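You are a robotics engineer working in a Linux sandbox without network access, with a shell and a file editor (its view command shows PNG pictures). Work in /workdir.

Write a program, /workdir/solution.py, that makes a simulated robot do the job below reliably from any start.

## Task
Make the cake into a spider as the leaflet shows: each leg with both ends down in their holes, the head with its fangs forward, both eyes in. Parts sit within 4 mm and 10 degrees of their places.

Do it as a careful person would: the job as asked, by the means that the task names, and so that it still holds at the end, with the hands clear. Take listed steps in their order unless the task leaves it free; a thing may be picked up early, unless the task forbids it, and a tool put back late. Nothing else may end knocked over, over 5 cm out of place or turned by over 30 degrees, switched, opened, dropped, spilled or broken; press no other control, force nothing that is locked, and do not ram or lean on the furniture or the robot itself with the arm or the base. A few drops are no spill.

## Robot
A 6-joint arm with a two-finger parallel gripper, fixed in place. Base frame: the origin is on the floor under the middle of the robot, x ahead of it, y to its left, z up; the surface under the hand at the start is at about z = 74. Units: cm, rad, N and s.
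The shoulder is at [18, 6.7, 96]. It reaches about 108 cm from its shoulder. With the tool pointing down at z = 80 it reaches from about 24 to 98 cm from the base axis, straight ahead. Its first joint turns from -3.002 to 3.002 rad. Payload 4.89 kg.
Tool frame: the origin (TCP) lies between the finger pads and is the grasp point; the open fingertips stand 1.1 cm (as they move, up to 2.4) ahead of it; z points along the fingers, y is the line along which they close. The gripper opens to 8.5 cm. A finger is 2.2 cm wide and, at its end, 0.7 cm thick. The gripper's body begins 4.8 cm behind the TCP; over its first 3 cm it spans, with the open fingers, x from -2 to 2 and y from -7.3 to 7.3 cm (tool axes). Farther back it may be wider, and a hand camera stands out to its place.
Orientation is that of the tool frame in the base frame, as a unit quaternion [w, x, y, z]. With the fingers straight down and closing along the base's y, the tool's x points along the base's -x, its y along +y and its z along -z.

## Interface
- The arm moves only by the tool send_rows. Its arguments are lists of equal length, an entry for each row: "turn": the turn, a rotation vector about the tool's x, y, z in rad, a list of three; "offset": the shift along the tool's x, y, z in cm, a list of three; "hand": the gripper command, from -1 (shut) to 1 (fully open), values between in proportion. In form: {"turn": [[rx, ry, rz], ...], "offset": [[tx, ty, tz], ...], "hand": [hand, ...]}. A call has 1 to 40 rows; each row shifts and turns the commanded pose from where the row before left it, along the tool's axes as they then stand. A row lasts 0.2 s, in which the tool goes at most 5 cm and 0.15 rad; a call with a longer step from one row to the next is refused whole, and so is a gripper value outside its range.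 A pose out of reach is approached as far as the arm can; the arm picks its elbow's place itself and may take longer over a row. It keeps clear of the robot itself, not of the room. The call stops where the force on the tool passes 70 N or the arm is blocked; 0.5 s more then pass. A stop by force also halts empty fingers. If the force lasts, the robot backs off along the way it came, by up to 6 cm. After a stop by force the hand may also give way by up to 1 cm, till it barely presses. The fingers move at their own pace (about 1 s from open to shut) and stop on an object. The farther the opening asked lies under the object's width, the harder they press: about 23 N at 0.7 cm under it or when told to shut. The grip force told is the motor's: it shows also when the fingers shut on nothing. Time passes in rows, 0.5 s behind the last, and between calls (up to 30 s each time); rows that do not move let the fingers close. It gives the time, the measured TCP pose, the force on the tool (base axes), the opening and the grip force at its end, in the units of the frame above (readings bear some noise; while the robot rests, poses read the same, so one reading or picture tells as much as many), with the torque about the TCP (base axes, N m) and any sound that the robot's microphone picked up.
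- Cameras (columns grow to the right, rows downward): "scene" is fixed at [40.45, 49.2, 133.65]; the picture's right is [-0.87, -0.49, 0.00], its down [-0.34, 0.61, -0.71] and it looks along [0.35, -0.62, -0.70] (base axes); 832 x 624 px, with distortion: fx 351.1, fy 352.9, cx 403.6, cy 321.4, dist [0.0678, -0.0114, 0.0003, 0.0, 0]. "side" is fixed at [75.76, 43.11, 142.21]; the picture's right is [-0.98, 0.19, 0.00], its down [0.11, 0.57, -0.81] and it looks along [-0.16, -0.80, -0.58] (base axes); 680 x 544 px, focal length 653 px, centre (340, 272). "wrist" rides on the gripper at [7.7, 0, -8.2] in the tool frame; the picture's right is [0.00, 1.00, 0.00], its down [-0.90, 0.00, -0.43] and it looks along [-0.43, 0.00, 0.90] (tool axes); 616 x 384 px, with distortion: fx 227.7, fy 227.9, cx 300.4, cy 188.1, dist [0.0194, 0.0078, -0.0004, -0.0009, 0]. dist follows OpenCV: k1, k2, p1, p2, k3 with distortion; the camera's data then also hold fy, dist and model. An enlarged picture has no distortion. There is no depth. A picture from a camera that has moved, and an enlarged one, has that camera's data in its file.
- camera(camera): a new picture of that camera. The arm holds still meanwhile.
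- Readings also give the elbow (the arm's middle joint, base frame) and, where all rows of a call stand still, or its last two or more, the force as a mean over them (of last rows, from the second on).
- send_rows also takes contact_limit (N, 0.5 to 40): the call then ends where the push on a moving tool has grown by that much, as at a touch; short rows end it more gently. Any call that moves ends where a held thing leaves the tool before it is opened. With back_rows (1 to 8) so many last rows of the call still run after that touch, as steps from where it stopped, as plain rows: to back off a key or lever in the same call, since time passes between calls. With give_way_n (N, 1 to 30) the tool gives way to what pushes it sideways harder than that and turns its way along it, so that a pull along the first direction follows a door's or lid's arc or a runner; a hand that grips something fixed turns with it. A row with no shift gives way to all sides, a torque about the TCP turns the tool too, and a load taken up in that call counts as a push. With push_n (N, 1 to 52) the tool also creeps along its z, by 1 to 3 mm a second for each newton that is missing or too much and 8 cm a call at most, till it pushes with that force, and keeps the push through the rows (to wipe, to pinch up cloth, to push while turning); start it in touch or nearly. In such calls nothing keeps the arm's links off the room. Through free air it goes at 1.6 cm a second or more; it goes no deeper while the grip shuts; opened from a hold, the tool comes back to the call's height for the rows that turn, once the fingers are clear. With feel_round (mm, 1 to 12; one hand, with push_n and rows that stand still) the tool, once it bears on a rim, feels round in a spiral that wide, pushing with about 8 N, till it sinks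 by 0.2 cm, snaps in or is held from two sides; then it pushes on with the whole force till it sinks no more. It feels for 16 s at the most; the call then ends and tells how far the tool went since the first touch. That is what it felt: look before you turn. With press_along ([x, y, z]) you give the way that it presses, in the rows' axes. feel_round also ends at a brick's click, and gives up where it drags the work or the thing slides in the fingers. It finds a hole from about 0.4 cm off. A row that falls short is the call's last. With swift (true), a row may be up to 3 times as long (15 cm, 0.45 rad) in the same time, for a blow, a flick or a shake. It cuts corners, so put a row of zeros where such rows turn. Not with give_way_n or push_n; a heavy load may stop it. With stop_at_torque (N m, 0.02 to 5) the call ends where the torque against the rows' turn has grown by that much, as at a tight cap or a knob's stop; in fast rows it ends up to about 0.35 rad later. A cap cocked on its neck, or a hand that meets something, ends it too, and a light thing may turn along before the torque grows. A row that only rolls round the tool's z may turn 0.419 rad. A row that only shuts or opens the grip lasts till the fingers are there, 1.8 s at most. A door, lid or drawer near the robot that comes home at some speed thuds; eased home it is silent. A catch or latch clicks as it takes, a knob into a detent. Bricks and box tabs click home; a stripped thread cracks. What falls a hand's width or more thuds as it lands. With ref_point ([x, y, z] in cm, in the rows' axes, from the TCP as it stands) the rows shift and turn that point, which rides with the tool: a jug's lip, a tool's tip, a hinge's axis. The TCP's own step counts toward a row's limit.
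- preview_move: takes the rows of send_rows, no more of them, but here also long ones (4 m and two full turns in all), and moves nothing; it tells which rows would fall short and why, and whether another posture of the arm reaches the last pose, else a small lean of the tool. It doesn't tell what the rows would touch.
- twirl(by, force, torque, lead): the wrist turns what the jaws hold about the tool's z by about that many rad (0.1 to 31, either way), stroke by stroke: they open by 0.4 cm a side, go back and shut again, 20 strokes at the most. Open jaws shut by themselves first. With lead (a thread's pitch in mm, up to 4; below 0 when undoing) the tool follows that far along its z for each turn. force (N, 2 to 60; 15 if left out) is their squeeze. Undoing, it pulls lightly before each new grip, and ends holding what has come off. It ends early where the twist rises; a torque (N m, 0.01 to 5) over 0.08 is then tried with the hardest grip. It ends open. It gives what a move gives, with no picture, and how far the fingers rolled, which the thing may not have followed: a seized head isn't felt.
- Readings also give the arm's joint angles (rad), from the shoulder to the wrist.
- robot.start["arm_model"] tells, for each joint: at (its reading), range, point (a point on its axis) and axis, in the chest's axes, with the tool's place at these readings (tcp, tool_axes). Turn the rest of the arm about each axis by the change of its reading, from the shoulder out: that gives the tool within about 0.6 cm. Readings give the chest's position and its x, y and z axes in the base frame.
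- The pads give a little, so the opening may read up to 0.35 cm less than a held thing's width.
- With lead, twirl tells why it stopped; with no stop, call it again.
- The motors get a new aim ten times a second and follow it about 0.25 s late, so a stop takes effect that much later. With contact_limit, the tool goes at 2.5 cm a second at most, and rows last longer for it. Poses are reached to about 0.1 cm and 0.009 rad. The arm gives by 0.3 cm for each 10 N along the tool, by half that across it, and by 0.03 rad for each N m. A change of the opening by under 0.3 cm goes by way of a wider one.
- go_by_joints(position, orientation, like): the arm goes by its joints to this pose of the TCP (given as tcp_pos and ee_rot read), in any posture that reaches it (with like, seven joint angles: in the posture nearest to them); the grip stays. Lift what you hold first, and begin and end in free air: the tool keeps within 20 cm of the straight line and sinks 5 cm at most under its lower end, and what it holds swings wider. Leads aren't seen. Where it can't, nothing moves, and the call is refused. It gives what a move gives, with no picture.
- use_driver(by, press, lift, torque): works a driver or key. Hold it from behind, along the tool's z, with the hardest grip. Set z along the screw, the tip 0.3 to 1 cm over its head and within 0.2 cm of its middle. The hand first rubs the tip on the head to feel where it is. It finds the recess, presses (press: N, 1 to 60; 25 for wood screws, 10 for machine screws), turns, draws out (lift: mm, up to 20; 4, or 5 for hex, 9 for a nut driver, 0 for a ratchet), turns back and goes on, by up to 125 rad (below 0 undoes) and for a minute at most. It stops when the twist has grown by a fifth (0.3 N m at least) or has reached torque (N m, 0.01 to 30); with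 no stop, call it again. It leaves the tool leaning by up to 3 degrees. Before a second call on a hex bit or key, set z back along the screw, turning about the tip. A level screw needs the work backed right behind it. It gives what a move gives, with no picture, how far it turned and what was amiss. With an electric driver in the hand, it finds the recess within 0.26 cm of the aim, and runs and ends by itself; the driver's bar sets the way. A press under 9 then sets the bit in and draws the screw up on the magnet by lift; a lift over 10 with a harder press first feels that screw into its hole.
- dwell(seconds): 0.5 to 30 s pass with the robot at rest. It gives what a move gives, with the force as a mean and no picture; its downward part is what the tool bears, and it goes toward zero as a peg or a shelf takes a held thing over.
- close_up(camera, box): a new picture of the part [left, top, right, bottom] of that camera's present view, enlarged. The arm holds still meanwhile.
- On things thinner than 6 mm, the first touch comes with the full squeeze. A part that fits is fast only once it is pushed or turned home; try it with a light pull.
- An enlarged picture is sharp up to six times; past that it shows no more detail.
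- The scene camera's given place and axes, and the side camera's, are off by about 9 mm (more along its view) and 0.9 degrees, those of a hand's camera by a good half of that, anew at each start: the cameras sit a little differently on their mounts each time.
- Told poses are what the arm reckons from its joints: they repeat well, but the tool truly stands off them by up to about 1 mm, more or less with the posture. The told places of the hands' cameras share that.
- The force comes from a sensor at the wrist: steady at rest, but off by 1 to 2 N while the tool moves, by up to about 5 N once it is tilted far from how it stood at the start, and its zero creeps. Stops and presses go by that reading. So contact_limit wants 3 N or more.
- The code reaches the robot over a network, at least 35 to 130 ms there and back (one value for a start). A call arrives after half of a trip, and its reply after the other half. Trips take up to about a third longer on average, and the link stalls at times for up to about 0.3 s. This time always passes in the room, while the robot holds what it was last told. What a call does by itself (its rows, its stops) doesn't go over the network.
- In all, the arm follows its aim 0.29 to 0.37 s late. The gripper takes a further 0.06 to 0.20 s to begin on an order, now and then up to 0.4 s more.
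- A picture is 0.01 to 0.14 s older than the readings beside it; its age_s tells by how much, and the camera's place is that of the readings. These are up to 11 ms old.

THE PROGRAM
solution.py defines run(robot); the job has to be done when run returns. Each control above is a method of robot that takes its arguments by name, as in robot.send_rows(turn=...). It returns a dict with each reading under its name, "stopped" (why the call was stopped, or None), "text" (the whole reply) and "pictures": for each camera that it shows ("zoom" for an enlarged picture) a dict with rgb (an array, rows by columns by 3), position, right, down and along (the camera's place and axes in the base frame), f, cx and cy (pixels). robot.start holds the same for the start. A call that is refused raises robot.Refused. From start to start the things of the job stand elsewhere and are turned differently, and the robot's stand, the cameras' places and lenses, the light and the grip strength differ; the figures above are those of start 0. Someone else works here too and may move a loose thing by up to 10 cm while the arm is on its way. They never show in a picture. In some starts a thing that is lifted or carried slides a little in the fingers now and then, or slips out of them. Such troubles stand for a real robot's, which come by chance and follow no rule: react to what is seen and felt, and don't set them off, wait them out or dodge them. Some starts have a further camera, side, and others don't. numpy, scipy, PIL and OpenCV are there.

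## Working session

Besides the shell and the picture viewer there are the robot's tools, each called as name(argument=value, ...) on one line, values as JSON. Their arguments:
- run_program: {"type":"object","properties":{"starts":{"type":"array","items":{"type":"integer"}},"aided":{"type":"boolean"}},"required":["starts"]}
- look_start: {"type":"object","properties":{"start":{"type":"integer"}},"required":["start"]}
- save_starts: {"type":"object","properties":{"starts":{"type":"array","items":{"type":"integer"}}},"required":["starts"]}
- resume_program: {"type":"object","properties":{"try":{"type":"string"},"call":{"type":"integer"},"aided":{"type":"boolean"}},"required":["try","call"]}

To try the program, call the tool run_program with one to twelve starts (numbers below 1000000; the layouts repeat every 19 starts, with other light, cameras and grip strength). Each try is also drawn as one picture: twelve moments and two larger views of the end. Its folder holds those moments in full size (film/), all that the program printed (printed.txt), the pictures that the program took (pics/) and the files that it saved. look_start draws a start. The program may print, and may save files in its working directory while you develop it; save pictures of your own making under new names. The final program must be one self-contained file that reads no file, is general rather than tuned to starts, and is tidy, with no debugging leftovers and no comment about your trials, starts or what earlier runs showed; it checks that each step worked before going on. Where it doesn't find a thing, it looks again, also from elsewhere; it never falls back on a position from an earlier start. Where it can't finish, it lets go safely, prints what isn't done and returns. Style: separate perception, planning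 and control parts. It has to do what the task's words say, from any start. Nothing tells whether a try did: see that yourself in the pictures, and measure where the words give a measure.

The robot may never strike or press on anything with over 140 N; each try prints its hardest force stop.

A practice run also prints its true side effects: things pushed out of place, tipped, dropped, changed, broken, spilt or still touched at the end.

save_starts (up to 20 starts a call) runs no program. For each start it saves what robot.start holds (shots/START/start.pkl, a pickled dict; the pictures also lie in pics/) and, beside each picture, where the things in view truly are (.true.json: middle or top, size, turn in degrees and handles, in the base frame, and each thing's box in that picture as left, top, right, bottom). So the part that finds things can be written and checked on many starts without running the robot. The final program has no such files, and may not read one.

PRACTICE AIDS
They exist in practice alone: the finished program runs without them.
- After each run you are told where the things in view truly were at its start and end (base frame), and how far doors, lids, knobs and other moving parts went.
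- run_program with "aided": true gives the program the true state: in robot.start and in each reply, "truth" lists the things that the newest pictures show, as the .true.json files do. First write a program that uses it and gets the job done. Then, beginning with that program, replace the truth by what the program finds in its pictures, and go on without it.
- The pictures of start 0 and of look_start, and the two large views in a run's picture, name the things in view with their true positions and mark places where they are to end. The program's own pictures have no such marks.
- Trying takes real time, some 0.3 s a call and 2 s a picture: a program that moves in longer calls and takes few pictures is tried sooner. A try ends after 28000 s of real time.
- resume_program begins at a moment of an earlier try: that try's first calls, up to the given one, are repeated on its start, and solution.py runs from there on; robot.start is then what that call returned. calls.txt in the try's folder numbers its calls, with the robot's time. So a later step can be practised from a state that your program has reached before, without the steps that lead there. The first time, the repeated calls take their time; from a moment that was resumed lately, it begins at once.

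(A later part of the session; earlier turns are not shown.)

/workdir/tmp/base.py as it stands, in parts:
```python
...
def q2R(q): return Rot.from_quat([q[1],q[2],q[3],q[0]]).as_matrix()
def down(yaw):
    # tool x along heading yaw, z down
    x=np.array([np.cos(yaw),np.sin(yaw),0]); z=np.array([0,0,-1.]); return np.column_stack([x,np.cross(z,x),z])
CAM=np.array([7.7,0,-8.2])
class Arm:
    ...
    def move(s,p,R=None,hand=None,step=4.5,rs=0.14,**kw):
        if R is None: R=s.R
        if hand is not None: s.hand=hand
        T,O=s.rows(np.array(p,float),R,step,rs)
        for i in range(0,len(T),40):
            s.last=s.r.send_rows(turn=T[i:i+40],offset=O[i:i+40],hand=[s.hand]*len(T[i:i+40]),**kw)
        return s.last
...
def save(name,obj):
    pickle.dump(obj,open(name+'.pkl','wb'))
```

View /workdir/runs/002_start0/film.png

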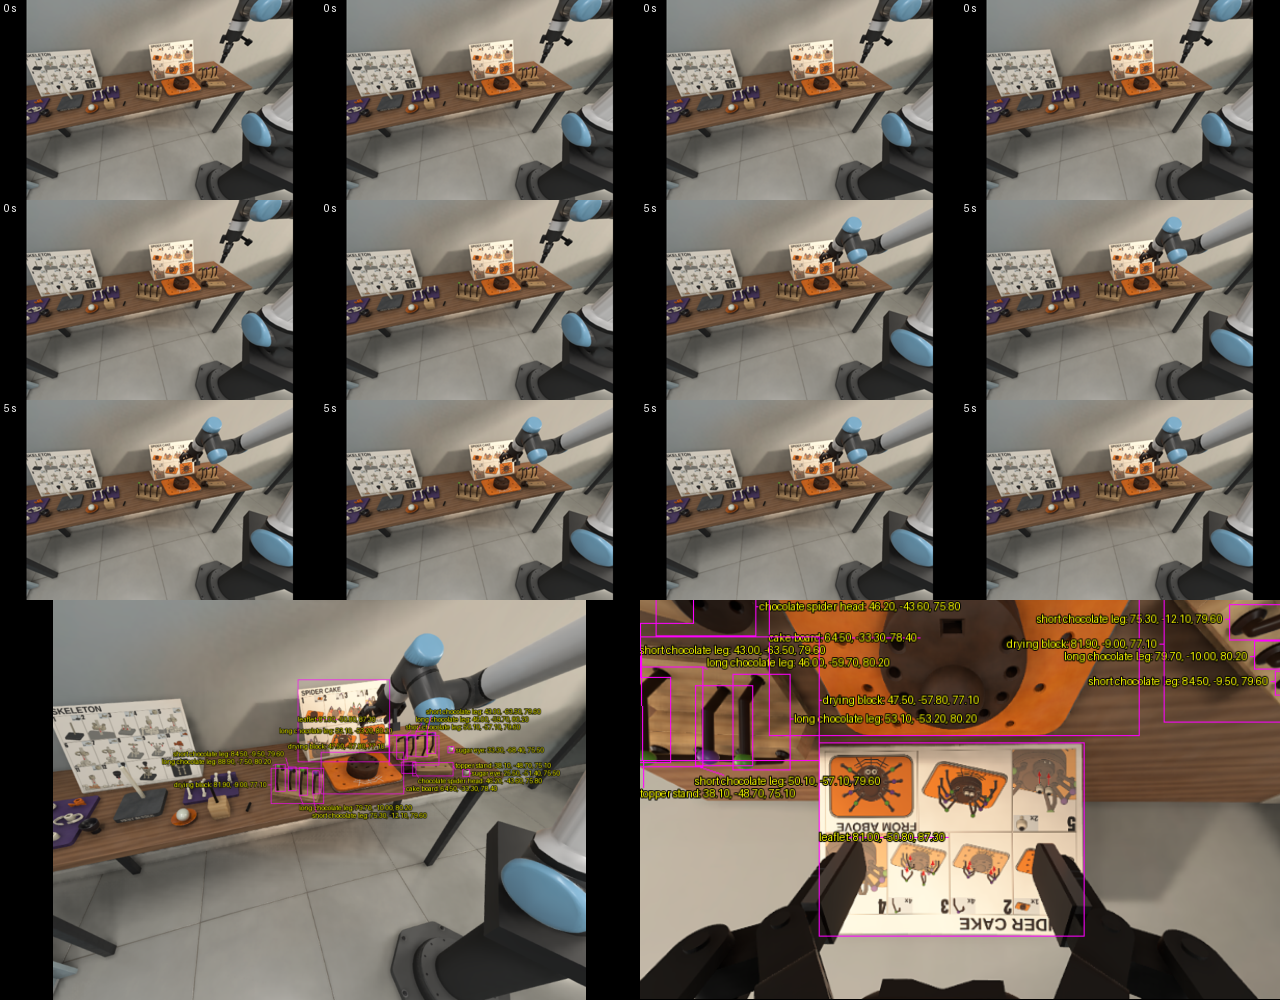

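```bash
cd /workdir; cat >> tmp/base.py <<'E'
CAMR=np.array([[0,1,0],[-0.9022,0,-0.4312],[-0.4312,0,0.9022]]).T
def view_pose(target,yaw,tilt,dist,row_ang=0.0):
    """tool pose such that ray at row_ang (rad, + = down in picture) hits target at dist; tilt about tool y"""
    R=down(yaw)@Rot.from_rotvec([0,tilt,0]).as_matrix()
    d=R@CAMR@np.array([0,np.sin(row_ang),np.cos(row_ang)])
    c=np.array(target)-dist*d
    return c-R@CAM,R
def proj(pic,P):
    P=np.atleast_2d(P)-pic['position']
    X=np.stack([P@pic['right'],P@pic['down'],P@pic['along']],1)
    x=X[:,:2]/X[:,2:]
    if 'dist' in pic:
        k1,k2,p1,p2,k3=pic['dist']; r2=(x**2).sum(1); g=1+k1*r2+k2*r2**2+k3*r2**3
        x=np.stack([x[:,0]*g+2*p1*x[:,0]*x[:,1]+p2*(r2+2*x[:,0]**2),x[:,1]*g+p1*(r2+2*x[:,1]**2)+2*p2*x[:,0]*x[:,1]],1)
    return x*[pic['f'],pic.get('fy',pic['f'])]+[pic['cx'],pic['cy']]
def wrist_now(a):
    w=dict(a.r.start['pictures']['wrist']); R0=q2R(a.r.start['ee_rot']); p0=np.array(a.r.start['tcp_pos'])
    T=a.R@R0.T
    for k in('right','down','along'): w[k]=T@w[k]
    w['position']=a.p+T@(w['position']-p0); return w
def zoom(a,target,rad,cam='wrist'):
    w=wrist_now(a) if cam=='wrist' else a.r.start['pictures'][cam]
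    u=proj(w,target)[0]; h=rad*w['f']/((np.array(target)-w['position'])@w['along']); H,W=w['rgb'].shape[:2]
    hw=h*W/H
    box=[int(max(0,u[0]-hw)),int(max(0,u[1]-h)),int(min(W,u[0]+hw)),int(min(H,u[1]+h))]
    r=a.r.close_up(camera=cam,box=box); pic=dict(r['pictures']['zoom']); pic['tcp']=np.array(r.get('tcp_pos',a.p)); pic['q']=r.get('ee_rot',a.last['ee_rot']); pic['joints']=a.last['joint angles']; pic['keys']=list(r); pic['box']=box
    return pic
E
cat tmp/base.py > solution.py; cat >> solution.py <<'E'
def run(robot):
    a=Arm(robot); out={}
    C=np.array([64.5,-33.3,78.5]); out['cake']=[]
    for yaw,tilt,dist in [(135,.2,27),(135,0,25),(135,.55,28),(90,.2,27),(45,.2,27),(0,.3,27),(180,.2,27),(225,.2,27),(270,.3,27),(135,.3,36),(135,-0.25,28)]:
        p,R=view_pose(C,np.radians(yaw),tilt,dist,-0.2)
        if yaw==180: a.move(a.p,down(np.radians(90)))
        r=a.move(p,R); r=robot.dwell(seconds=0.5); a.last=r
        print(yaw,tilt,p.round(1),r['tcp_pos'],r['joint angles'],r['stopped'])
        out['cake'].append(zoom(a,C,12))
    a.move([55,-30,100],down(np.radians(135)))
    out['grip']=[zoom(a,a.p+[0,0,10],16,'side'),zoom(a,a.p+[0,0,10],16,'scene')]
    a.move([55,-30,100],down(np.radians(170)),hand=-0.5); a.last=robot.dwell(seconds=1)
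    out['grip']+=[zoom(a,a.p+[0,0,10],16,'side')]
    a.move([55,-30,100],down(np.radians(80)),hand=1); a.last=robot.dwell(seconds=1)
    out['grip']+=[zoom(a,a.p+[0,0,10],16,'side')]
    out['leg']=[]
    L=np.array([53.1,-53.2,81])
    for yaw,tilt,dist in [(43,-0.6,22),(43,-0.2,22),(90,-0.3,22),(133,0,22),(133,0.5,24)]:
        p,R=view_pose(L,np.radians(yaw),tilt,dist,-0.2)
        r=a.move(p,R); r=robot.dwell(seconds=0.5); a.last=r
        print(yaw,tilt,p.round(1),r['tcp_pos'],r['joint angles'],r['stopped'])
        out['leg'].append(zoom(a,L,7))
    out['head']=[]
    L=np.array([46.2,-43.6,75.8])
    for yaw,tilt,dist in [(133,0,22),(180,-0.2,22),(90,-0.2,22),(45,-0.1,22),(133,-0.5,22),(133,.5,24)]:
        p,R=view_pose(L,np.radians(yaw),tilt,dist,-0.2)
        r=a.move(p,R); r=robot.dwell(seconds=0.5); a.last=r
        print(yaw,tilt,p.round(1),r['tcp_pos'],r['joint angles'],r['stopped'])
        out['head'].append(zoom(a,L,3.5))
    save('geo',out)
E
python3 - <<'E'
exec(open('/workdir/tmp/base.py').read())
for yaw,tilt,dist in [(43,-0.6,22),(43,-0.2,22),(90,-0.3,22),(133,0,22),(133,0.5,24)]: print(view_pose([53.1,-53.2,81],np.radians(yaw),tilt,dist,-.2)[0].round(1))
for yaw,tilt,dist in [(133,0,22),(180,-0.2,22),(90,-0.2,22),(45,-0.1,22),(133,-0.5,22),(133,.5,24)]: print(view_pose([46.2,-43.6,75.8],np.radians(yaw),tilt,dist,-.2)[0].round(1))
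for yaw,tilt,dist in [(135,.2,27),(135,0,25),(135,.55,28),(90,.2,27),(45,.2,27),(0,.3,27),(180,.2,27),(225,.2,27),(270,.3,27),(135,.3,36),(135,-0.25,28)]: print(view_pose([64.5,-33.3,78.5],np.radians(yaw),tilt,dist,-.2)[0].round(1))
E
```

```text
[ 57.1 -49.5  93.2]
[ 53.3 -53.   94.3]
[ 53.1 -51.6  94.2]
[ 54.7 -54.9  94.1]
[ 59.1 -59.7  93.3]
[ 47.8 -45.3  88.9]
[ 45.9 -43.6  89.1]
[ 46.2 -43.3  89.1]
[ 45.5 -44.3  89.1]
[ 43.3 -40.5  88.5]
[ 52.2 -50.1  88.1]
[ 67.8 -36.6  95.9]
[ 65.6 -34.4  94.5]
[ 72.  -40.8  94.2]
[ 64.5 -38.   95.9]
[ 61.2 -36.6  95.9]
[ 58.1 -33.3  95.3]
[ 69.2 -33.3  95.9]
[ 67.8 -30.   95.9]
[ 64.5 -26.9  95.3]
[ 69.4 -38.2 104.3]
[ 61.8 -30.6  97.1]
```

run_program(starts=[0], aided=true)

```text
start 0: the program ran to its end; ended at 82 s after 76 calls; force stops 0; side effects: none; picture: runs/003_start0/film.png
truly, at the start (base frame, cm): long chocolate leg middle [88.9, -7.5, 80.2], turned 105.0 degrees; short chocolate leg middle [84.5, -9.5, 79.6], turned 105.0 degrees; long chocolate leg middle [79.7, -10.0, 80.2], turned 105.0 degrees; short chocolate leg middle [75.3, -12.1, 79.6], turned 105.0 degrees; long chocolate leg middle [53.1, -53.2, 80.2], turned 133.0 degrees; short chocolate leg middle [50.1, -57.1, 79.6], turned 133.0 degrees; long chocolate leg middle [46.0, -59.7, 80.2], turned 133.0 degrees; short chocolate leg middle [43.0, -63.5, 79.6], turned 133.0 degrees; chocolate spider head middle [46.2, -43.6, 75.8], turned 17.0 degrees; sugar eye middle [33.3, -68.4, 75.5], turned 3.0 degrees; sugar eye middle [25.5, -51.4, 75.5], turned 155.0 degrees; topper stand middle [38.1, -48.7, 75.1], turned -149.0 degrees; cake board middle [64.5, -33.3, 78.4], turned -135.0 degrees; drying block middle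 [47.5, -57.8, 77.1], turned -137.0 degrees
truly, at the end (base frame, cm): long chocolate leg middle [88.9, -7.5, 80.2], turned 105.0 degrees; short chocolate leg middle [84.5, -9.5, 79.6], turned 105.0 degrees; long chocolate leg middle [79.7, -10.0, 80.2], turned 105.0 degrees; short chocolate leg middle [75.3, -12.1, 79.6], turned 105.0 degrees; long chocolate leg middle [53.1, -53.2, 80.2], turned 133.0 degrees; short chocolate leg middle [50.1, -57.1, 79.6], turned 133.0 degrees; long chocolate leg middle [46.0, -59.7, 80.2], turned 133.0 degrees; short chocolate leg middle [43.0, -63.5, 79.6], turned 133.0 degrees; chocolate spider head middle [46.2, -43.6, 75.8], turned 17.0 degrees; sugar eye middle [33.3, -68.4, 75.5], turned 3.0 degrees; sugar eye middle [25.5, -51.4, 75.5], turned 155.0 degrees; drying block middle [47.5, -57.8, 77.1], turned -137.0 degrees; topper stand middle [38.1, -48.7, 75.1], turned -149.0 degrees; cake board middle [64.5, -33.3, 78.4], turned -135.0 degrees; leaflet middle [81.0, -50.8, 87.3], turned -134.0 degrees
135 0.2 [ 67.8 -36.6  95.9] [67.82, -36.6, 95.88] [-0.726, 0.688, 0.0, 1.068, 1.557, 1.56, 0.059] None
135 0 [ 65.6 -34.4  94.5] [65.62, -34.51, 94.57] [-0.721, 0.52, 0.0, 1.419, 1.932, 1.569, 0.065] None
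135 0.55 [ 72.  -40.8  94.2] [71.35, -40.12, 94.28] [-0.733, 1.232, 0.0, 0.077, 0.819, 1.546, 0.044] None
90 0.2 [ 64.5 -38.   95.9] [64.45, -38.05, 95.91] [-0.82, 0.586, 0.0, 1.25, 1.688, 1.431, 0.742] None
45 0.2 [ 61.2 -36.6  95.9] [61.23, -36.62, 95.86] [-0.864, 0.435, 0.0, 1.524, 1.937, 1.368, 1.487] None
0 0.3 [ 58.1 -33.3  95.3] [58.06, -33.29, 95.38] [-0.878, 0.264, 0.0, 1.855, 2.314, 1.347, 2.286] None
180 0.2 [ 69.2 -33.3  95.9] [69.2, -33.3, 95.89] [-0.634, 0.667, 0.0, 1.114, 1.621, 1.689, -0.618] None
225 0.2 [ 67.8 -30.   95.9] [67.79, -30.01, 95.95] [-0.578, 0.543, 0.0, 1.346, 1.845, 1.77, -1.361] None
270 0.3 [ 64.5 -26.9  95.3] [64.5, -26.91, 95.35] [-0.546, 0.382, 0.0, 1.682, 2.224, 1.822, -2.136] None
135 0.3 [ 69.4 -38.2 104.3] [69.44, -38.16, 104.3] [-0.728, 0.846, 0.0, 0.565, 1.105, 1.559, 0.052] None
135 -0.25 [ 61.8 -30.6  97.1] [61.82, -30.58, 97.02] [-0.705, 0.29, 0.0, 1.78, 2.327, 1.59, 0.082] None
43 -0.6 [ 57.1 -49.5  93.2] [57.15, -49.45, 93.1] [-0.766, 0.66, 0.0, 1.333, 1.962, 2.162, 1.625] None
43 -0.2 [ 53.3 -53.   94.3] [53.31, -52.97, 94.33] [-0.962, 0.578, 0.0, 1.354, 1.96, 1.773, 1.431] None
90 -0.3 [ 53.1 -51.6  94.2] [53.12, -51.6, 94.27] [-0.965, 0.471, 0.0, 1.602, 2.325, 1.738, 0.586] None
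133 0 [ 54.7 -54.9  94.1] [54.72, -54.85, 94.15] [-1.03, 0.625, 0.0, 1.26, 1.883, 1.567, -0.209] None
133 0.5 [ 59.1 -59.7  93.3] [58.31, -58.77, 93.44] [-0.993, 1.208, 0.0, 0.143, 0.951, 1.641, -0.159] None
133 0 [ 47.8 -45.3  88.9] [47.75, -45.29, 88.94] [-1.044, 0.422, 0.0, 1.733, 2.155, 1.573, -0.223] None
180 -0.2 [ 45.9 -43.6  89.1] [45.89, -43.65, 89.16] [-1.136, 0.325, 0.0, 1.913, 2.321, 1.389, -1.131] None
90 -0.2 [ 46.2 -43.3  89.1] [46.19, -43.24, 89.16] [-1.009, 0.333, 0.0, 1.929, 2.431, 1.674, 0.55] None
45 -0.1 [ 45.5 -44.3  89.1] [45.47, -44.29, 89.1] [-1.031, 0.377, 0.0, 1.808, 2.211, 1.665, 1.325] None
133 -0.5 [ 43.3 -40.5  88.5] [43.31, -40.51, 88.5] [-1.138, 0.239, 0.0, 2.293, 3.014, 1.428, -0.279] None
133 0.5 [ 52.2 -50.1  88.1] [52.31, -50.05, 88.11] [-0.995, 0.846, 0.0, 0.984, 1.342, 1.649, -0.159] None
```

```bash
cd /workdir; ls runs/003_start0; cat > tmp/tile.py <<'E'
import numpy as np,cv2
from PIL import Image
def tile(ims,n,path,w=None,labels=None):
    if w: ims=[cv2.resize(i,(w,int(i.shape[0]*w/i.shape[1])),interpolation=cv2.INTER_AREA) for i in ims]
    H=max(i.shape[0] for i in ims);W=max(i.shape[1] for i in ims)
    m=np.zeros((H*((len(ims)+n-1)//n),W*n,3),np.uint8)
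    for k,i in enumerate(ims):
        if i.ndim==2: i=np.dstack([i]*3)
        m[k//n*H:k//n*H+i.shape[0],k%n*W:k%n*W+i.shape[1]]=i
        if labels is not None: cv2.putText(m,str(labels[k]),(k%n*W+3,k//n*H+16),0,0.55,(0,255,255),1)
    Image.fromarray(m).save(path)
E
python3 - <<'E'
import pickle,sys
sys.path.insert(0,'tmp')
from tile import *
g=pickle.load(open('runs/003_start0/geo.pkl','rb'))
print(g['cake'][0]['keys'],g['cake'][0]['box'],g['cake'][0]['rgb'].shape)
tile([p['rgb'] for p in g['cake']],4,'tmp/a.png',400)
tile([p['rgb'] for p in g['grip']],4,'tmp/b.png',450)
tile([p['rgb'] for p in g['leg']+g['head']],3,'tmp/c.png')
E
```

```text
calls.txt
film
film.png
geo.pkl
pics
printed.txt
solution.py
['stopped', 'text', '1.88 times; it has an f, cx and cy of its own', 'truth', 'pictures'] [134, 37, 466, 244] (385, 616, 3)
```

View /workdir/tmp/a.png

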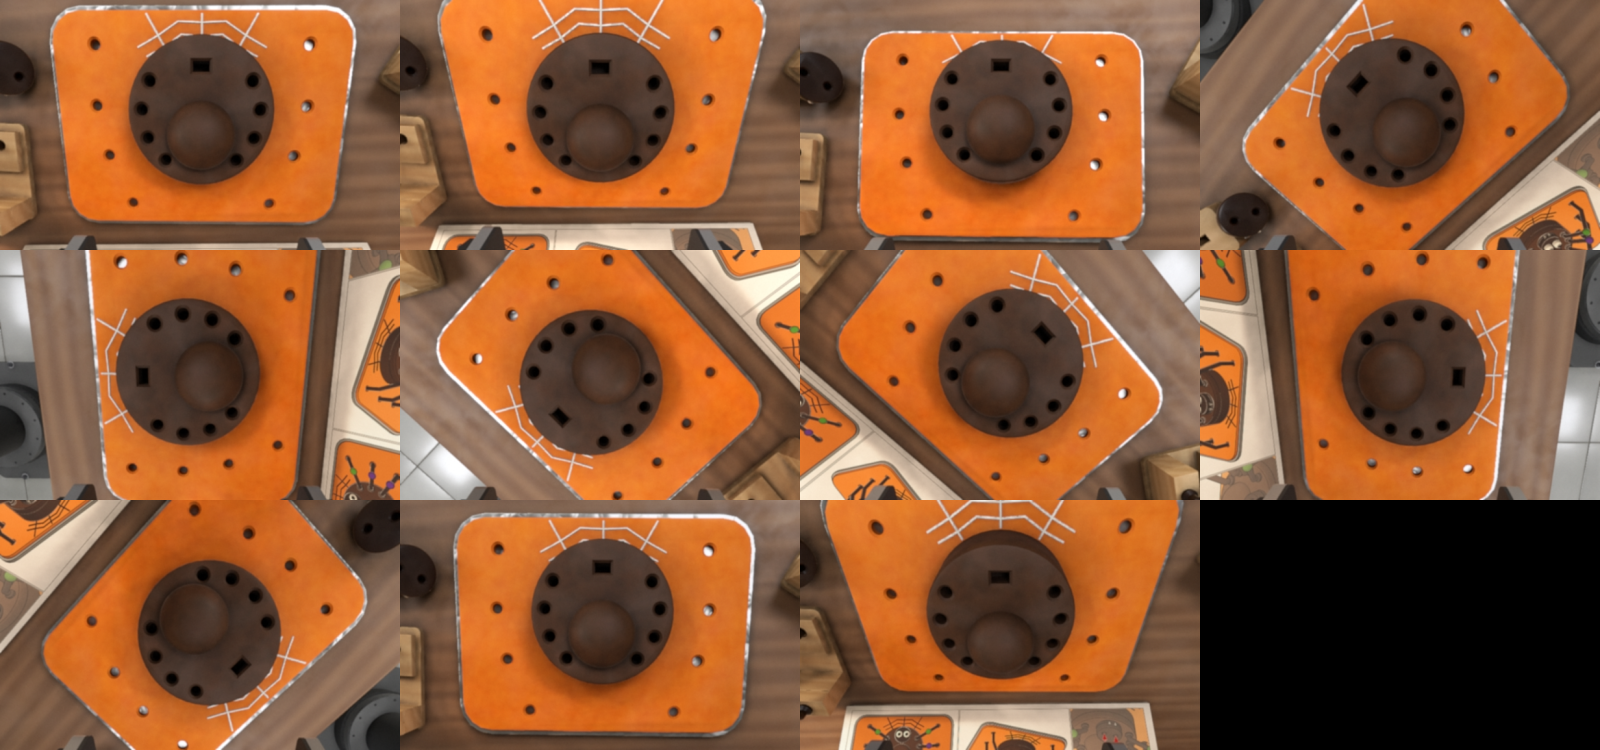

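View /workdir/tmp/b.png

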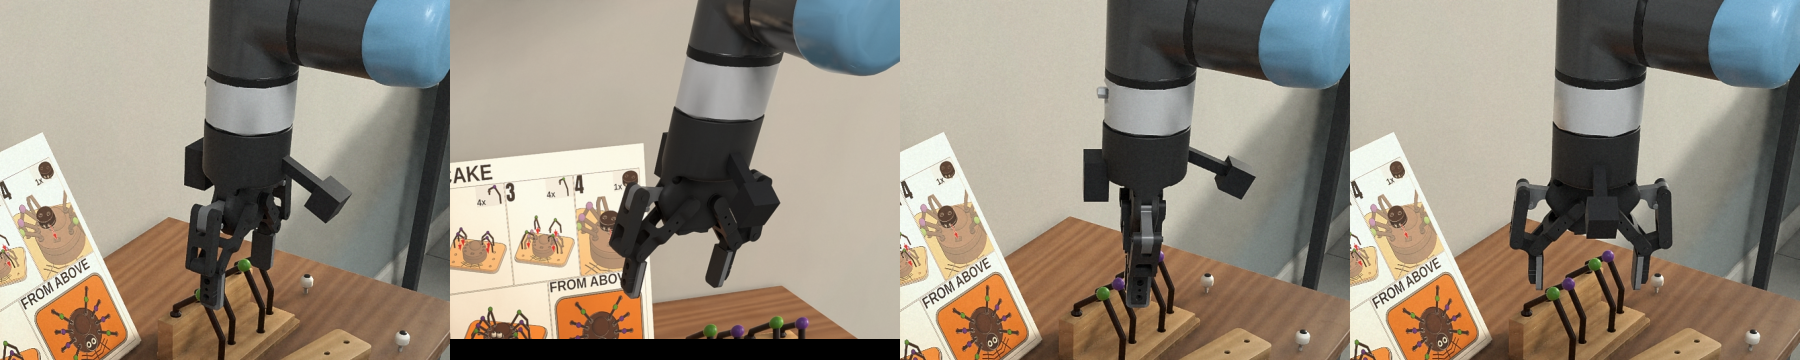

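View /workdir/tmp/c.png

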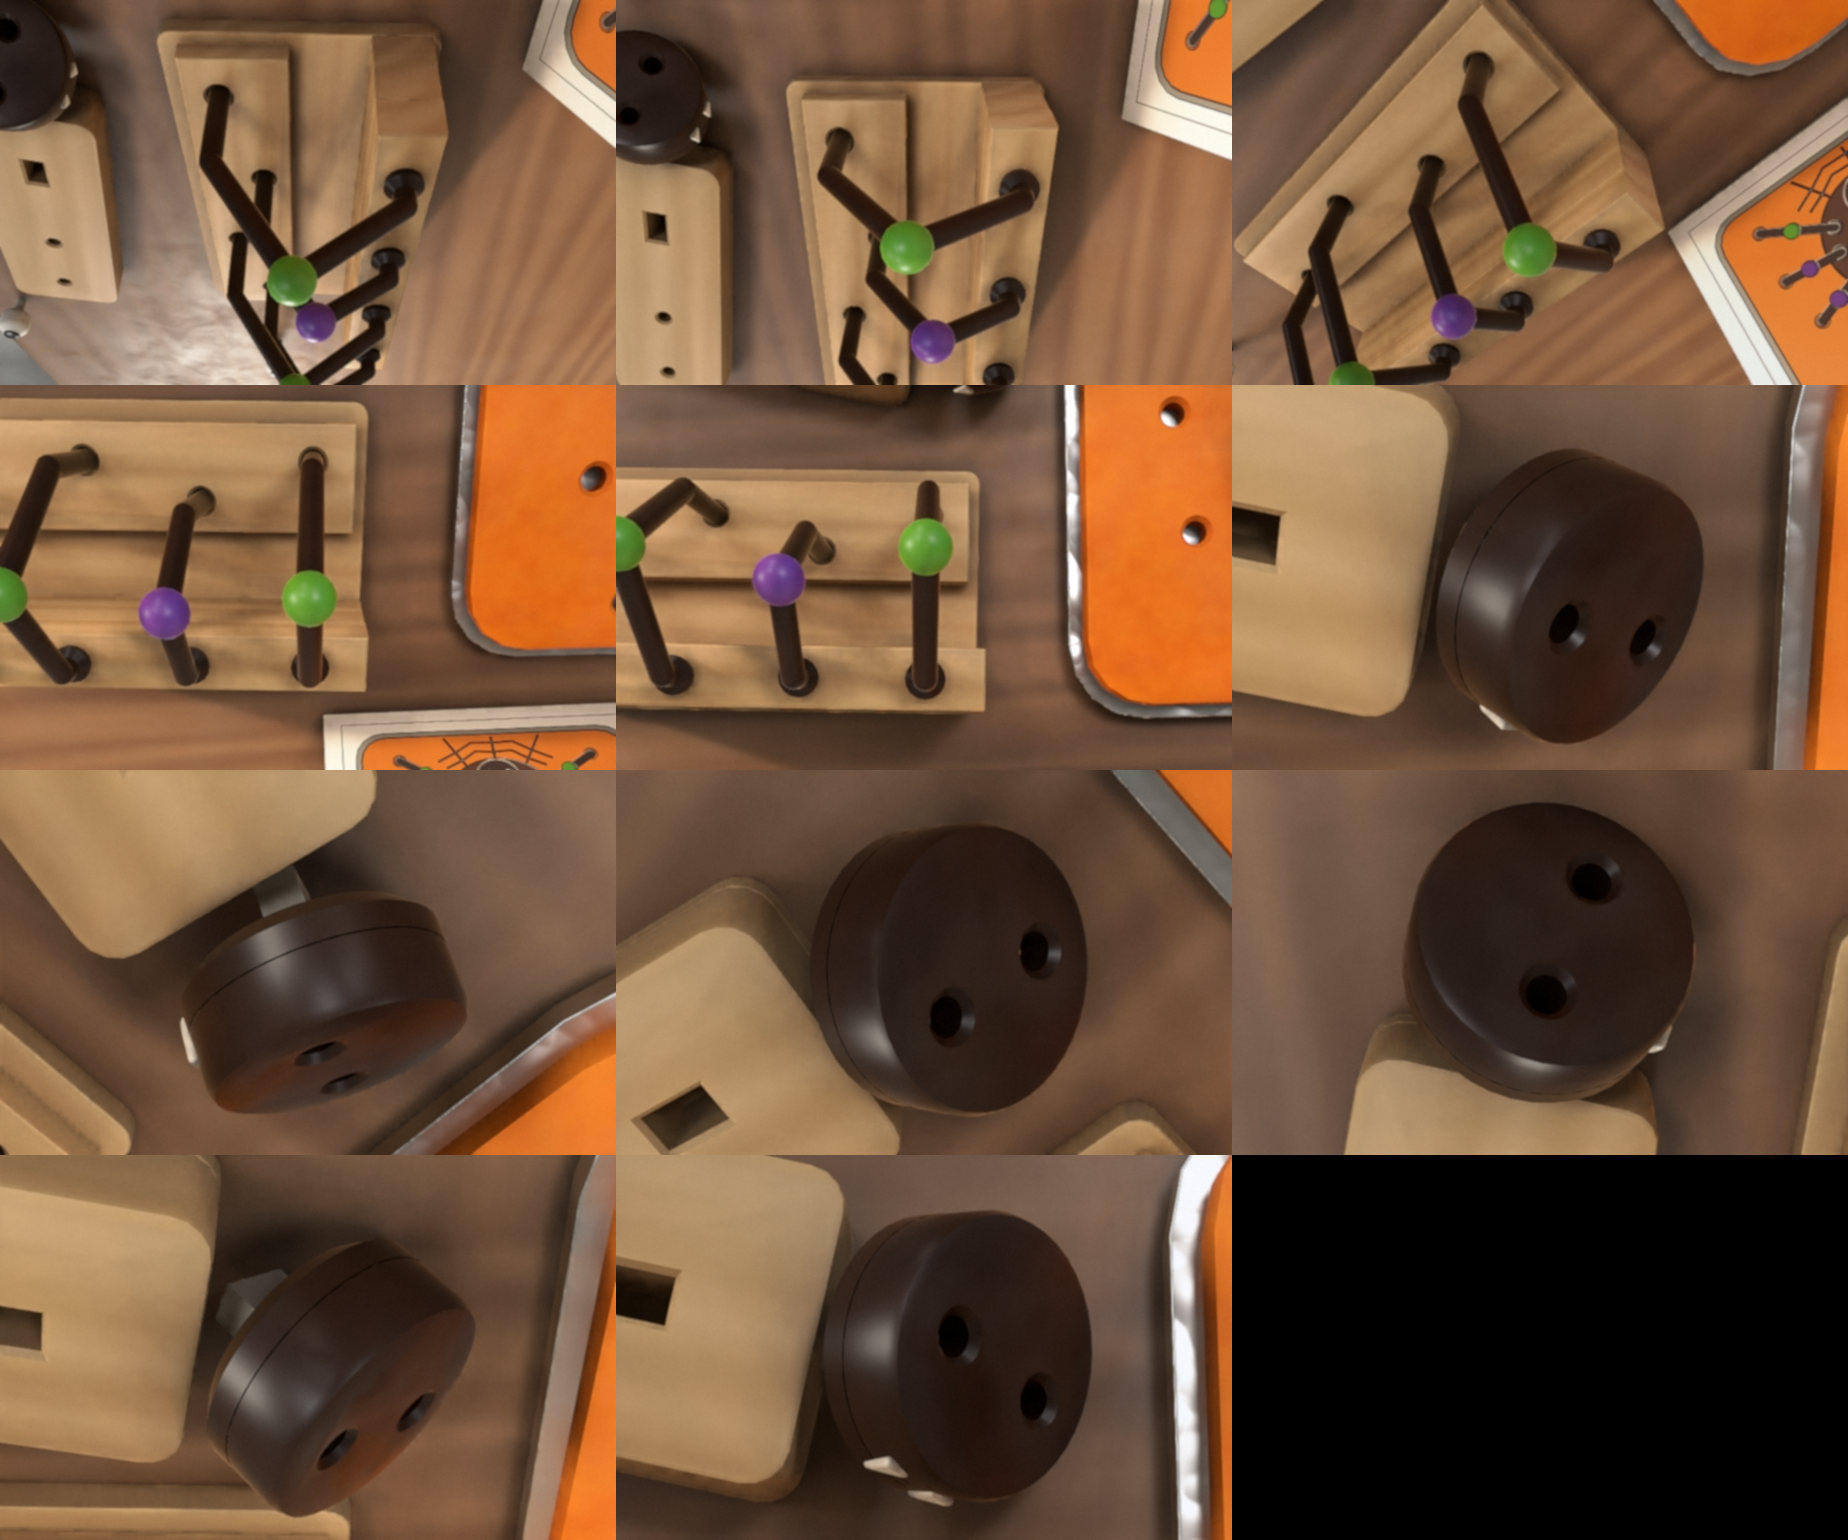

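```bash
cd /workdir; python3 - <<'E'
exec(open('/workdir/tmp/base.py').read())
for s in range(0,19,3):
    d=pickle.load(open(f'shots/{s}/start.pkl','rb')); w=d['pictures']['wrist']; R=q2R(d['ee_rot'])
    print((R.T@(w['position']-d['tcp_pos'])).round(2),(R.T@w['right']).round(4),(R.T@w['along']).round(4),w['f'],w['fy'],w['cx'],w['cy'],w['dist'],w['rgb'].shape)
E
cat tmp/base.py > solution.py; cat >> solution.py <<'E'
def run(robot):
    a=Arm(robot); out={}
    def show(tag,r):
        print(tag,r['t'],r['tcp_pos'],(Rot.from_matrix(R.T@q2R(r['ee_rot'])).as_rotvec()*1000).round(0),r['ft_force'],r['opening'])
    def rows(O,T=None,h=1,**kw):
        a.last=robot.send_rows(turn=T or [[0,0,0]]*len(O),offset=O,hand=[h]*len(O),**kw); return a.last
    R=down(np.pi)
    show('move',a.move([50,-30,96],R))
    for i in range(2): show('dwell',robot.dwell(seconds=0.5))
    for i in range(4): show('zero',rows([[0,0,0]]))
    for i in range(4): show('x-.05',rows([[0.05,0,0]]))
    for i in range(4): show('y+.05',rows([[0,0.05,0]]))
    for i in range(3): show('z-1',rows([[0,0,1]]))
    for i in range(3): show('z+1 slow',rows([[0,0,-.2]]*5))
    for i in range(3): show('z-1 cl',rows([[0,0,.2]]*5,contact_limit=3))
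    show('dwell',robot.dwell(seconds=0.5))
    for i in range(3): show('rz',rows([[0,0,0]],[[0,0,0.004]]))
    for i in range(3):
        show('far',rows([[0,4,0]]*4)); show('back',rows([[0,-4,0]]*4))
    for h in (0.5,0,-0.3,-0.6,-0.8,-1,1): r=rows([[0,0,0]],h=h); print(h,r['t'],r['opening'],r['finger_force'])
    print(robot.preview_move(turn=[[0,0,0]],offset=[[-60,0,0]],hand=[1]))
    print(robot.preview_move(turn=[[0,0,0]],offset=[[-6,0,0]],hand=[1]))
    T={t['name']:t for t in robot.start['truth']}
    for key,name,rad in (('head','chocolate spider head',3.5),('eye','sugar eye',2.5)):
        out[key]=[]; L=np.array(T[name]['centre'])
        for yaw,tilt,dist in [(133,0,20),(180,-0.3,20),(225,-0.5,20),(90,-0.5,20),(45,-0.5,20),(133,-0.7,20),(133,.5,22)]:
            p,R=view_pose(L,np.radians(yaw),tilt,dist,-0.2); p=p+[0,0,max(0,90-p[2])]
            r=a.move(p,R); r=robot.dwell(seconds=0.5); a.last=r
            out[key].append(zoom(a,L,rad))
    a.move([60,-35,100],down(np.radians(-45+360)))
    save('geo',out)
E
```

```text
[ 7.66 -0.02 -8.21] [ 7.e-04  1.e+00 -1.e-04] [-4.312e-01  4.000e-04  9.022e-01] 227.7 227.9 300.4 188.1 [ 0.0194  0.0078 -0.0004 -0.0009  0.    ] (384, 616, 3)
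[ 7.67  0.05 -8.21] [9.0e-04 1.0e+00 1.6e-03] [-0.4321 -0.0011  0.9018] 227.7 227.9 300.4 188.1 [ 0.0194  0.0078 -0.0004 -0.0009  0.    ] (384, 616, 3)
[ 7.62  0.03 -8.24] [-1.e-04  1.e+00  1.e-04] [-4.303e-01 -1.000e-04  9.027e-01] 227.7 227.9 300.4 188.1 [ 0.0194  0.0078 -0.0004 -0.0009  0.    ] (384, 616, 3)
[ 7.65  0.03 -8.23] [-1.2e-03  1.0e+00 -4.0e-04] [-4.297e-01 -1.000e-04  9.030e-01] 227.7 227.9 300.4 188.1 [ 0.0194  0.0078 -0.0004 -0.0009  0.    ] (384, 616, 3)
[ 7.68  0.06 -8.23] [ 4.e-04  1.e+00 -1.e-04] [-4.306e-01  3.000e-04  9.025e-01] 227.7 227.9 300.4 188.1 [ 0.0194  0.0078 -0.0004 -0.0009  0.    ] (384, 616, 3)
[ 7.69 -0.05 -8.2 ] [ 6.e-04  1.e+00 -3.e-04] [-4.305e-01  6.000e-04  9.026e-01] 227.7 227.9 300.4 188.1 [ 0.0194  0.0078 -0.0004 -0.0009  0.    ] (384, 616, 3)
[ 7.7   0.03 -8.1 ] [-1.1e-03  1.0e+00  1.0e-04] [-4.303e-01 -6.000e-04  9.027e-01] 227.7 227.9 300.4 188.1 [ 0.0194  0.0078 -0.0004 -0.0009  0.    ] (384, 616, 3)
```

run_program(starts=[3], aided=true)

```text
start 3: the program ran to its end; ended at 111 s after 86 calls; force stops 0; side effects: none; picture: runs/004_start3/film.png
truly, at the start (base frame, cm): long chocolate leg middle [96.4, -14.4, 80.2], turned 117.0 degrees; short chocolate leg middle [92.5, -17.3, 79.6], turned 117.0 degrees; long chocolate leg middle [87.9, -18.8, 80.2], turned 117.0 degrees; short chocolate leg middle [83.9, -21.7, 79.6], turned 117.0 degrees; long chocolate leg middle [48.3, -57.8, 80.2], turned 137.0 degrees; short chocolate leg middle [45.7, -61.9, 79.6], turned 137.0 degrees; long chocolate leg middle [41.8, -64.9, 80.2], turned 137.0 degrees; short chocolate leg middle [39.2, -68.9, 79.6], turned 137.0 degrees; chocolate spider head middle [24.8, -65.2, 75.9], turned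 -132.0 degrees; sugar eye middle [26.2, -57.8, 75.5], turned 134.0 degrees; sugar eye middle [43.2, -48.1, 75.5], turned -49.0 degrees; cake board middle [61.0, -36.9, 78.4], turned -135.0 degrees; drying block middle [89.8, -17.3, 77.1], turned -153.0 degrees; marker cap middle [88.9, 4.8, 74.5], turned 25.0 degrees
truly, at the end (base frame, cm): long chocolate leg middle [96.4, -14.4, 80.2], turned 117.0 degrees; short chocolate leg middle [92.5, -17.3, 79.6], turned 117.0 degrees; long chocolate leg middle [87.9, -18.8, 80.2], turned 117.0 degrees; short chocolate leg middle [83.9, -21.7, 79.6], turned 117.0 degrees; long chocolate leg middle [48.3, -57.8, 80.2], turned 137.0 degrees; short chocolate leg middle [45.7, -61.9, 79.6], turned 137.0 degrees; long chocolate leg middle [41.8, -64.9, 80.2], turned 137.0 degrees; short chocolate leg middle [39.2, -68.9, 79.6], turned 137.0 degrees; chocolate spider head middle [24.8, -65.2, 75.9], turned -132.0 degrees; sugar eye middle [26.2, -57.8, 75.5], turned 134.0 degrees; sugar eye middle [43.2, -48.1, 75.5], turned -49.0 degrees; cake board middle [61.0, -36.9, 78.4], turned -135.0 degrees; leaflet middle [78.6, -53.5, 87.3], turned -135.0 degrees; topper stand middle [33.3, -50.2, 75.1], turned -135.0 degrees; drying block middle [43.1, -62.8, 77.1], turned -133.0 degrees; drying block middle [89.8, -17.3, 77.1], turned -153.0 degrees
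.0, 76.3]}, {'name': 'leaflet', 'centre': [78.6, -53.5, 87.3], 'size': [42.0, 19.3, 26.5], 'yaw': -135.0, 'tilt': 0, 'foot_top_z': [74.0, 100.5]}, {'name': 'drying block', 'centre': [43.1, -62.8, 77.1], 'size': [19.0, 11.2, 6.2], 'yaw': -133.0, 'tilt': 0, 'foot_top_z': [74.0, 80.2]}], 'pictures': {}}
{'stopped': None, 'text': 'every row is in reach', 'every row is in reach': '', 'truth': [{'name': 'long chocolate leg', 'centre': [96.4, -14.4, 80.2], 'size': [8.7, 1.7, 10.7], 'yaw': 117.0, 'tilt': 0, 'foot_top_z': [74.8, 85.6]}, {'name': 'short chocolate leg', 'centre': [92.5, -17.3, 79.6], 'size': [7.1, 1.7, 9.6], 'yaw': 117.0, 'tilt': 0, 'foot_top_z': [74.8, 84.5]}, {'name': 'long chocolate leg', 'centre': [87.9, -18.8, 80.2], 'size': [8.7, 1.7, 10.7], 'yaw': 117.0, 'tilt': 0, 'foot_top_z': [74.8, 85.6]}, {'name': 'short chocolate leg', 'centre': [83.9, -21.7, 79.6], 'size': [7.1, 1.7, 9.6], 'yaw': 117.0, 'tilt': 0, 'foot_top_z': [74.8, 84.5]}, {'name': 'long chocolate leg', 'centre': [48.3, -57.8, 80.2], 'size': [8.7, 1.7, 10.7], 'yaw': 137.0, 'tilt': 0, 'foot_top_z': [74.8, 85.6]}, {'name': 'short chocolate leg', 'centre': [45.7, -61.9, 79.6], 'size': [7.1, 1.7, 9.6], 'yaw': 137.0, 'tilt': 0, 'foot_top_z': [74.8, 84.5]}, {'name': 'long chocolate leg', 'centre': [41.8, -64.9, 80.2], 'size': [8.7, 1.7, 10.7], 'yaw': 137.0, 'tilt': 0, 'foot_top_z': [74.8, 85.6]}, {'name': 'short chocolate leg', 'centre': [39.2, -68.9, 79.6], 'size': [7.1, 1.7, 9.6], 'yaw': 137.0, 'tilt': 0, 'foot_top_z': [74.8, 84.5]}, {'name': 'chocolate spider head', 'centre': [24.8, -65.2, 75.9], 'size': [5.0, 5.0, 3.8], 'yaw': -132.0, 'tilt': 0, 'foot_top_z': [74.0, 77.8]}, {'name': 'sugar eye', 'centre': [26.2, -57.8, 75.5], 'size': [1.9, 1.9, 3.0], 'yaw': 134.0, 'tilt': 0, 'foot_top_z': [74.0, 77.0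]}, {'name': 'sugar eye', 'centre': [43.2, -48.1, 75.5], 'size': [1.9, 1.9, 3.0], 'yaw': -49.0, 'tilt': 0, 'foot_top_z': [74.0, 77.0]}, {'name': 'cake board', 'centre': [61.0, -36.9, 78.4], 'size': [31.2, 23.2, 8.8], 'yaw': -135.0, 'tilt': 0, 'foot_top_z': [74.0, 82.8]}, {'name': 'topper stand', 'centre': [33.3, -50.2, 75.1], 'size': [15.0, 6.0, 2.3], 'yaw': -135.0, 'tilt': 0, 'foot_top_z': [74.0, 76.3]}, {'name': 'leaflet', 'centre': [78.6, -53.5, 87.3], 'size': [42.0, 19.3, 26.5], 'yaw': -135.0, 'tilt': 0, 'foot_top_z': [74.0, 100.5]}, {'name': 'drying block', 'centre': [43.1, -62.8, 77.1], 'size': [19.0, 11.2, 6.2], 'yaw': -133.0, 'tilt': 0, 'foot_top_z': [74.0, 80.2]}], 'pictures': {}}
```

```bash
cd /workdir; cut -c1-330 runs/004_start3/printed.txt; python3 - <<'E'
import pickle,sys
sys.path.insert(0,'tmp')
from tile import *
g=pickle.load(open('runs/004_start3/geo.pkl','rb'))
tile([p['rgb'][:,90:526] for p in g['head']+g['eye']],5,'tmp/c.png',340)
E
```

```text
move 1.9 [49.96, -30.05, 96.0] [-2. -2. -0.] [0.5, 0.2, -0.2] 8.51
dwell 3.0 [49.99, -30.02, 96.01] [ 0.  0. -0.] [-0.1, 0.1, -0.3] 8.51
dwell 4.1 [49.99, -30.02, 96.0] [ 0.  0. -0.] [-0.1, 0.4, -0.5] 8.51
zero 5.0 [49.99, -30.02, 96.0] [ 0.  0. -0.] [0.0, 0.2, -0.3] 8.51
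zero 5.9 [49.99, -30.02, 96.0] [ 0.  0. -0.] [-0.3, 0.3, -0.1] 8.51
zero 6.9 [49.99, -30.02, 96.0] [ 0.  0. -0.] [0.0, -0.1, -0.3] 8.51
zero 7.8 [49.99, -30.02, 96.01] [ 0.  0. -0.] [0.0, 0.0, -0.4] 8.51
x-.05 8.7 [49.99, -30.02, 96.0] [ 0.  0. -0.] [-0.1, 0.1, -0.6] 8.51
x-.05 9.7 [49.83, -30.02, 96.02] [-0. -2. -0.] [0.0, -0.1, -0.3] 8.51
x-.05 10.6 [49.84, -30.02, 96.01] [ 0.  0. -0.] [0.2, -0.2, -0.5] 8.51
x-.05 11.5 [49.84, -30.02, 96.01] [ 0.  0. -0.] [0.3, 0.0, -0.4] 8.51
y+.05 12.5 [49.84, -30.02, 96.01] [ 0.  0. -0.] [0.1, -0.1, -0.5] 8.51
y+.05 13.4 [49.77, -29.91, 96.02] [-0. -2. -0.] [0.0, 0.1, -0.5] 8.51
y+.05 14.3 [49.78, -29.91, 96.01] [ 0.  0. -0.] [0.2, -0.3, -0.4] 8.51
y+.05 15.3 [49.78, -29.77, 96.02] [ 0.  0. -0.] [-0.4, -0.1, -0.5] 8.51
z-1 16.2 [49.78, -29.78, 95.0] [ 0.  0. -0.] [-0.2, 0.0, 0.0] 8.51
z-1 17.1 [49.8, -29.79, 94.03] [-0. -2. -0.] [0.2, -0.5, 0.1] 8.51
z-1 18.1 [49.8, -29.78, 93.01] [ 0.  0. -0.] [0.1, -0.2, 0.0] 8.51
z+1 slow 19.8 [49.82, -29.8, 93.98] [-0. -2. -0.] [-0.4, -0.3, -0.9] 8.51
z+1 slow 21.5 [49.79, -29.76, 94.99] [ 0.  0. -0.] [-0.1, -0.5, -0.9] 8.51
z+1 slow 23.2 [49.78, -29.78, 96.02] [-0. -2. -0.] [0.1, 0.0, -0.9] 8.51
z-1 cl 25.0 [49.82, -29.79, 94.94] [ 0.  0. -0.] [-0.2, -0.1, 0.5] 8.51
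z-1 cl 26.7 [49.83, -29.81, 93.95] [ 0.  0. -0.] [0.2, 0.0, -0.2] 8.51
z-1 cl 28.4 [49.82, -29.8, 92.99] [ 0.  0. -0.] [-0.5, -0.3, -0.1] 8.51
dwell 29.6 [49.82, -29.8, 93.0] [ 0.  0. -0.] [-0.7, -0.3, 0.2] 8.51
rz 30.5 [49.82, -29.8, 93.0] [ 0.  0. -0.] [-0.4, -0.2, 0.0] 8.51
rz 31.4 [49.82, -29.8, 93.0] [0. 0. 8.] [-0.5, -0.1, -0.2] 8.51
rz 32.3 [49.82, -29.8, 93.0] [0. 0. 8.] [-0.8, 0.0, -0.3] 8.51
far 33.9 [49.98, -13.77, 92.99] [ 4. -0.  8.] [-0.2, -0.5, -0.5] 8.51
back 35.4 [49.78, -29.81, 93.0] [-4.  0.  8.] [-0.2, -0.2, -0.3] 8.51
far 36.9 [49.95, -13.73, 92.99] [ 4. -0.  8.] [-0.2, -0.7, 0.3] 8.51
back 38.5 [49.77, -29.83, 92.94] [-4.  0.  8.] [-0.3, -0.2, -0.8] 8.51
far 40.0 [49.94, -13.76, 92.97] [ 4. -0.  8.] [-0.1, -0.5, -0.2] 8.51
back 41.7 [49.78, -29.8, 92.96] [-2.  0.  8.] [-0.1, 0.5, -0.1] 8.51
0.5 43.0 6.42 0.1
0 44.4 4.26 0.0
-0.3 45.7 3.04 0.0
-0.6 47.0 1.71 0.1
-0.8 48.3 0.87 0.1
-1 49.7 0.0 25.8
1 51.8 8.51 0.0
{'stopped': None, 'text': 'would fall short: row 1 (row 1: joint 3 at its end (1 is at the shoulder); short by 19.0 cm and 0.0 rad; no clear posture reaches the last pose from here)', 'would fall short': 'row 1 (row 1: joint 3 at its end (1 is at the shoulder); short by 19.0 cm and 0.0 rad; no clear posture reaches the last pose
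{'stopped': None, 'text': 'every row is in reach', 'every row is in reach': '', 'truth': [{'name': 'long chocolate leg', 'centre': [96.4, -14.4, 80.2], 'size': [8.7, 1.7, 10.7], 'yaw': 117.0, 'tilt': 0, 'foot_top_z': [74.8, 85.6]}, {'name': 'short chocolate leg', 'centre': [92.5, -17.3, 79.6], 'size': [7.1, 1.7, 9.6], 'yaw': 117
```

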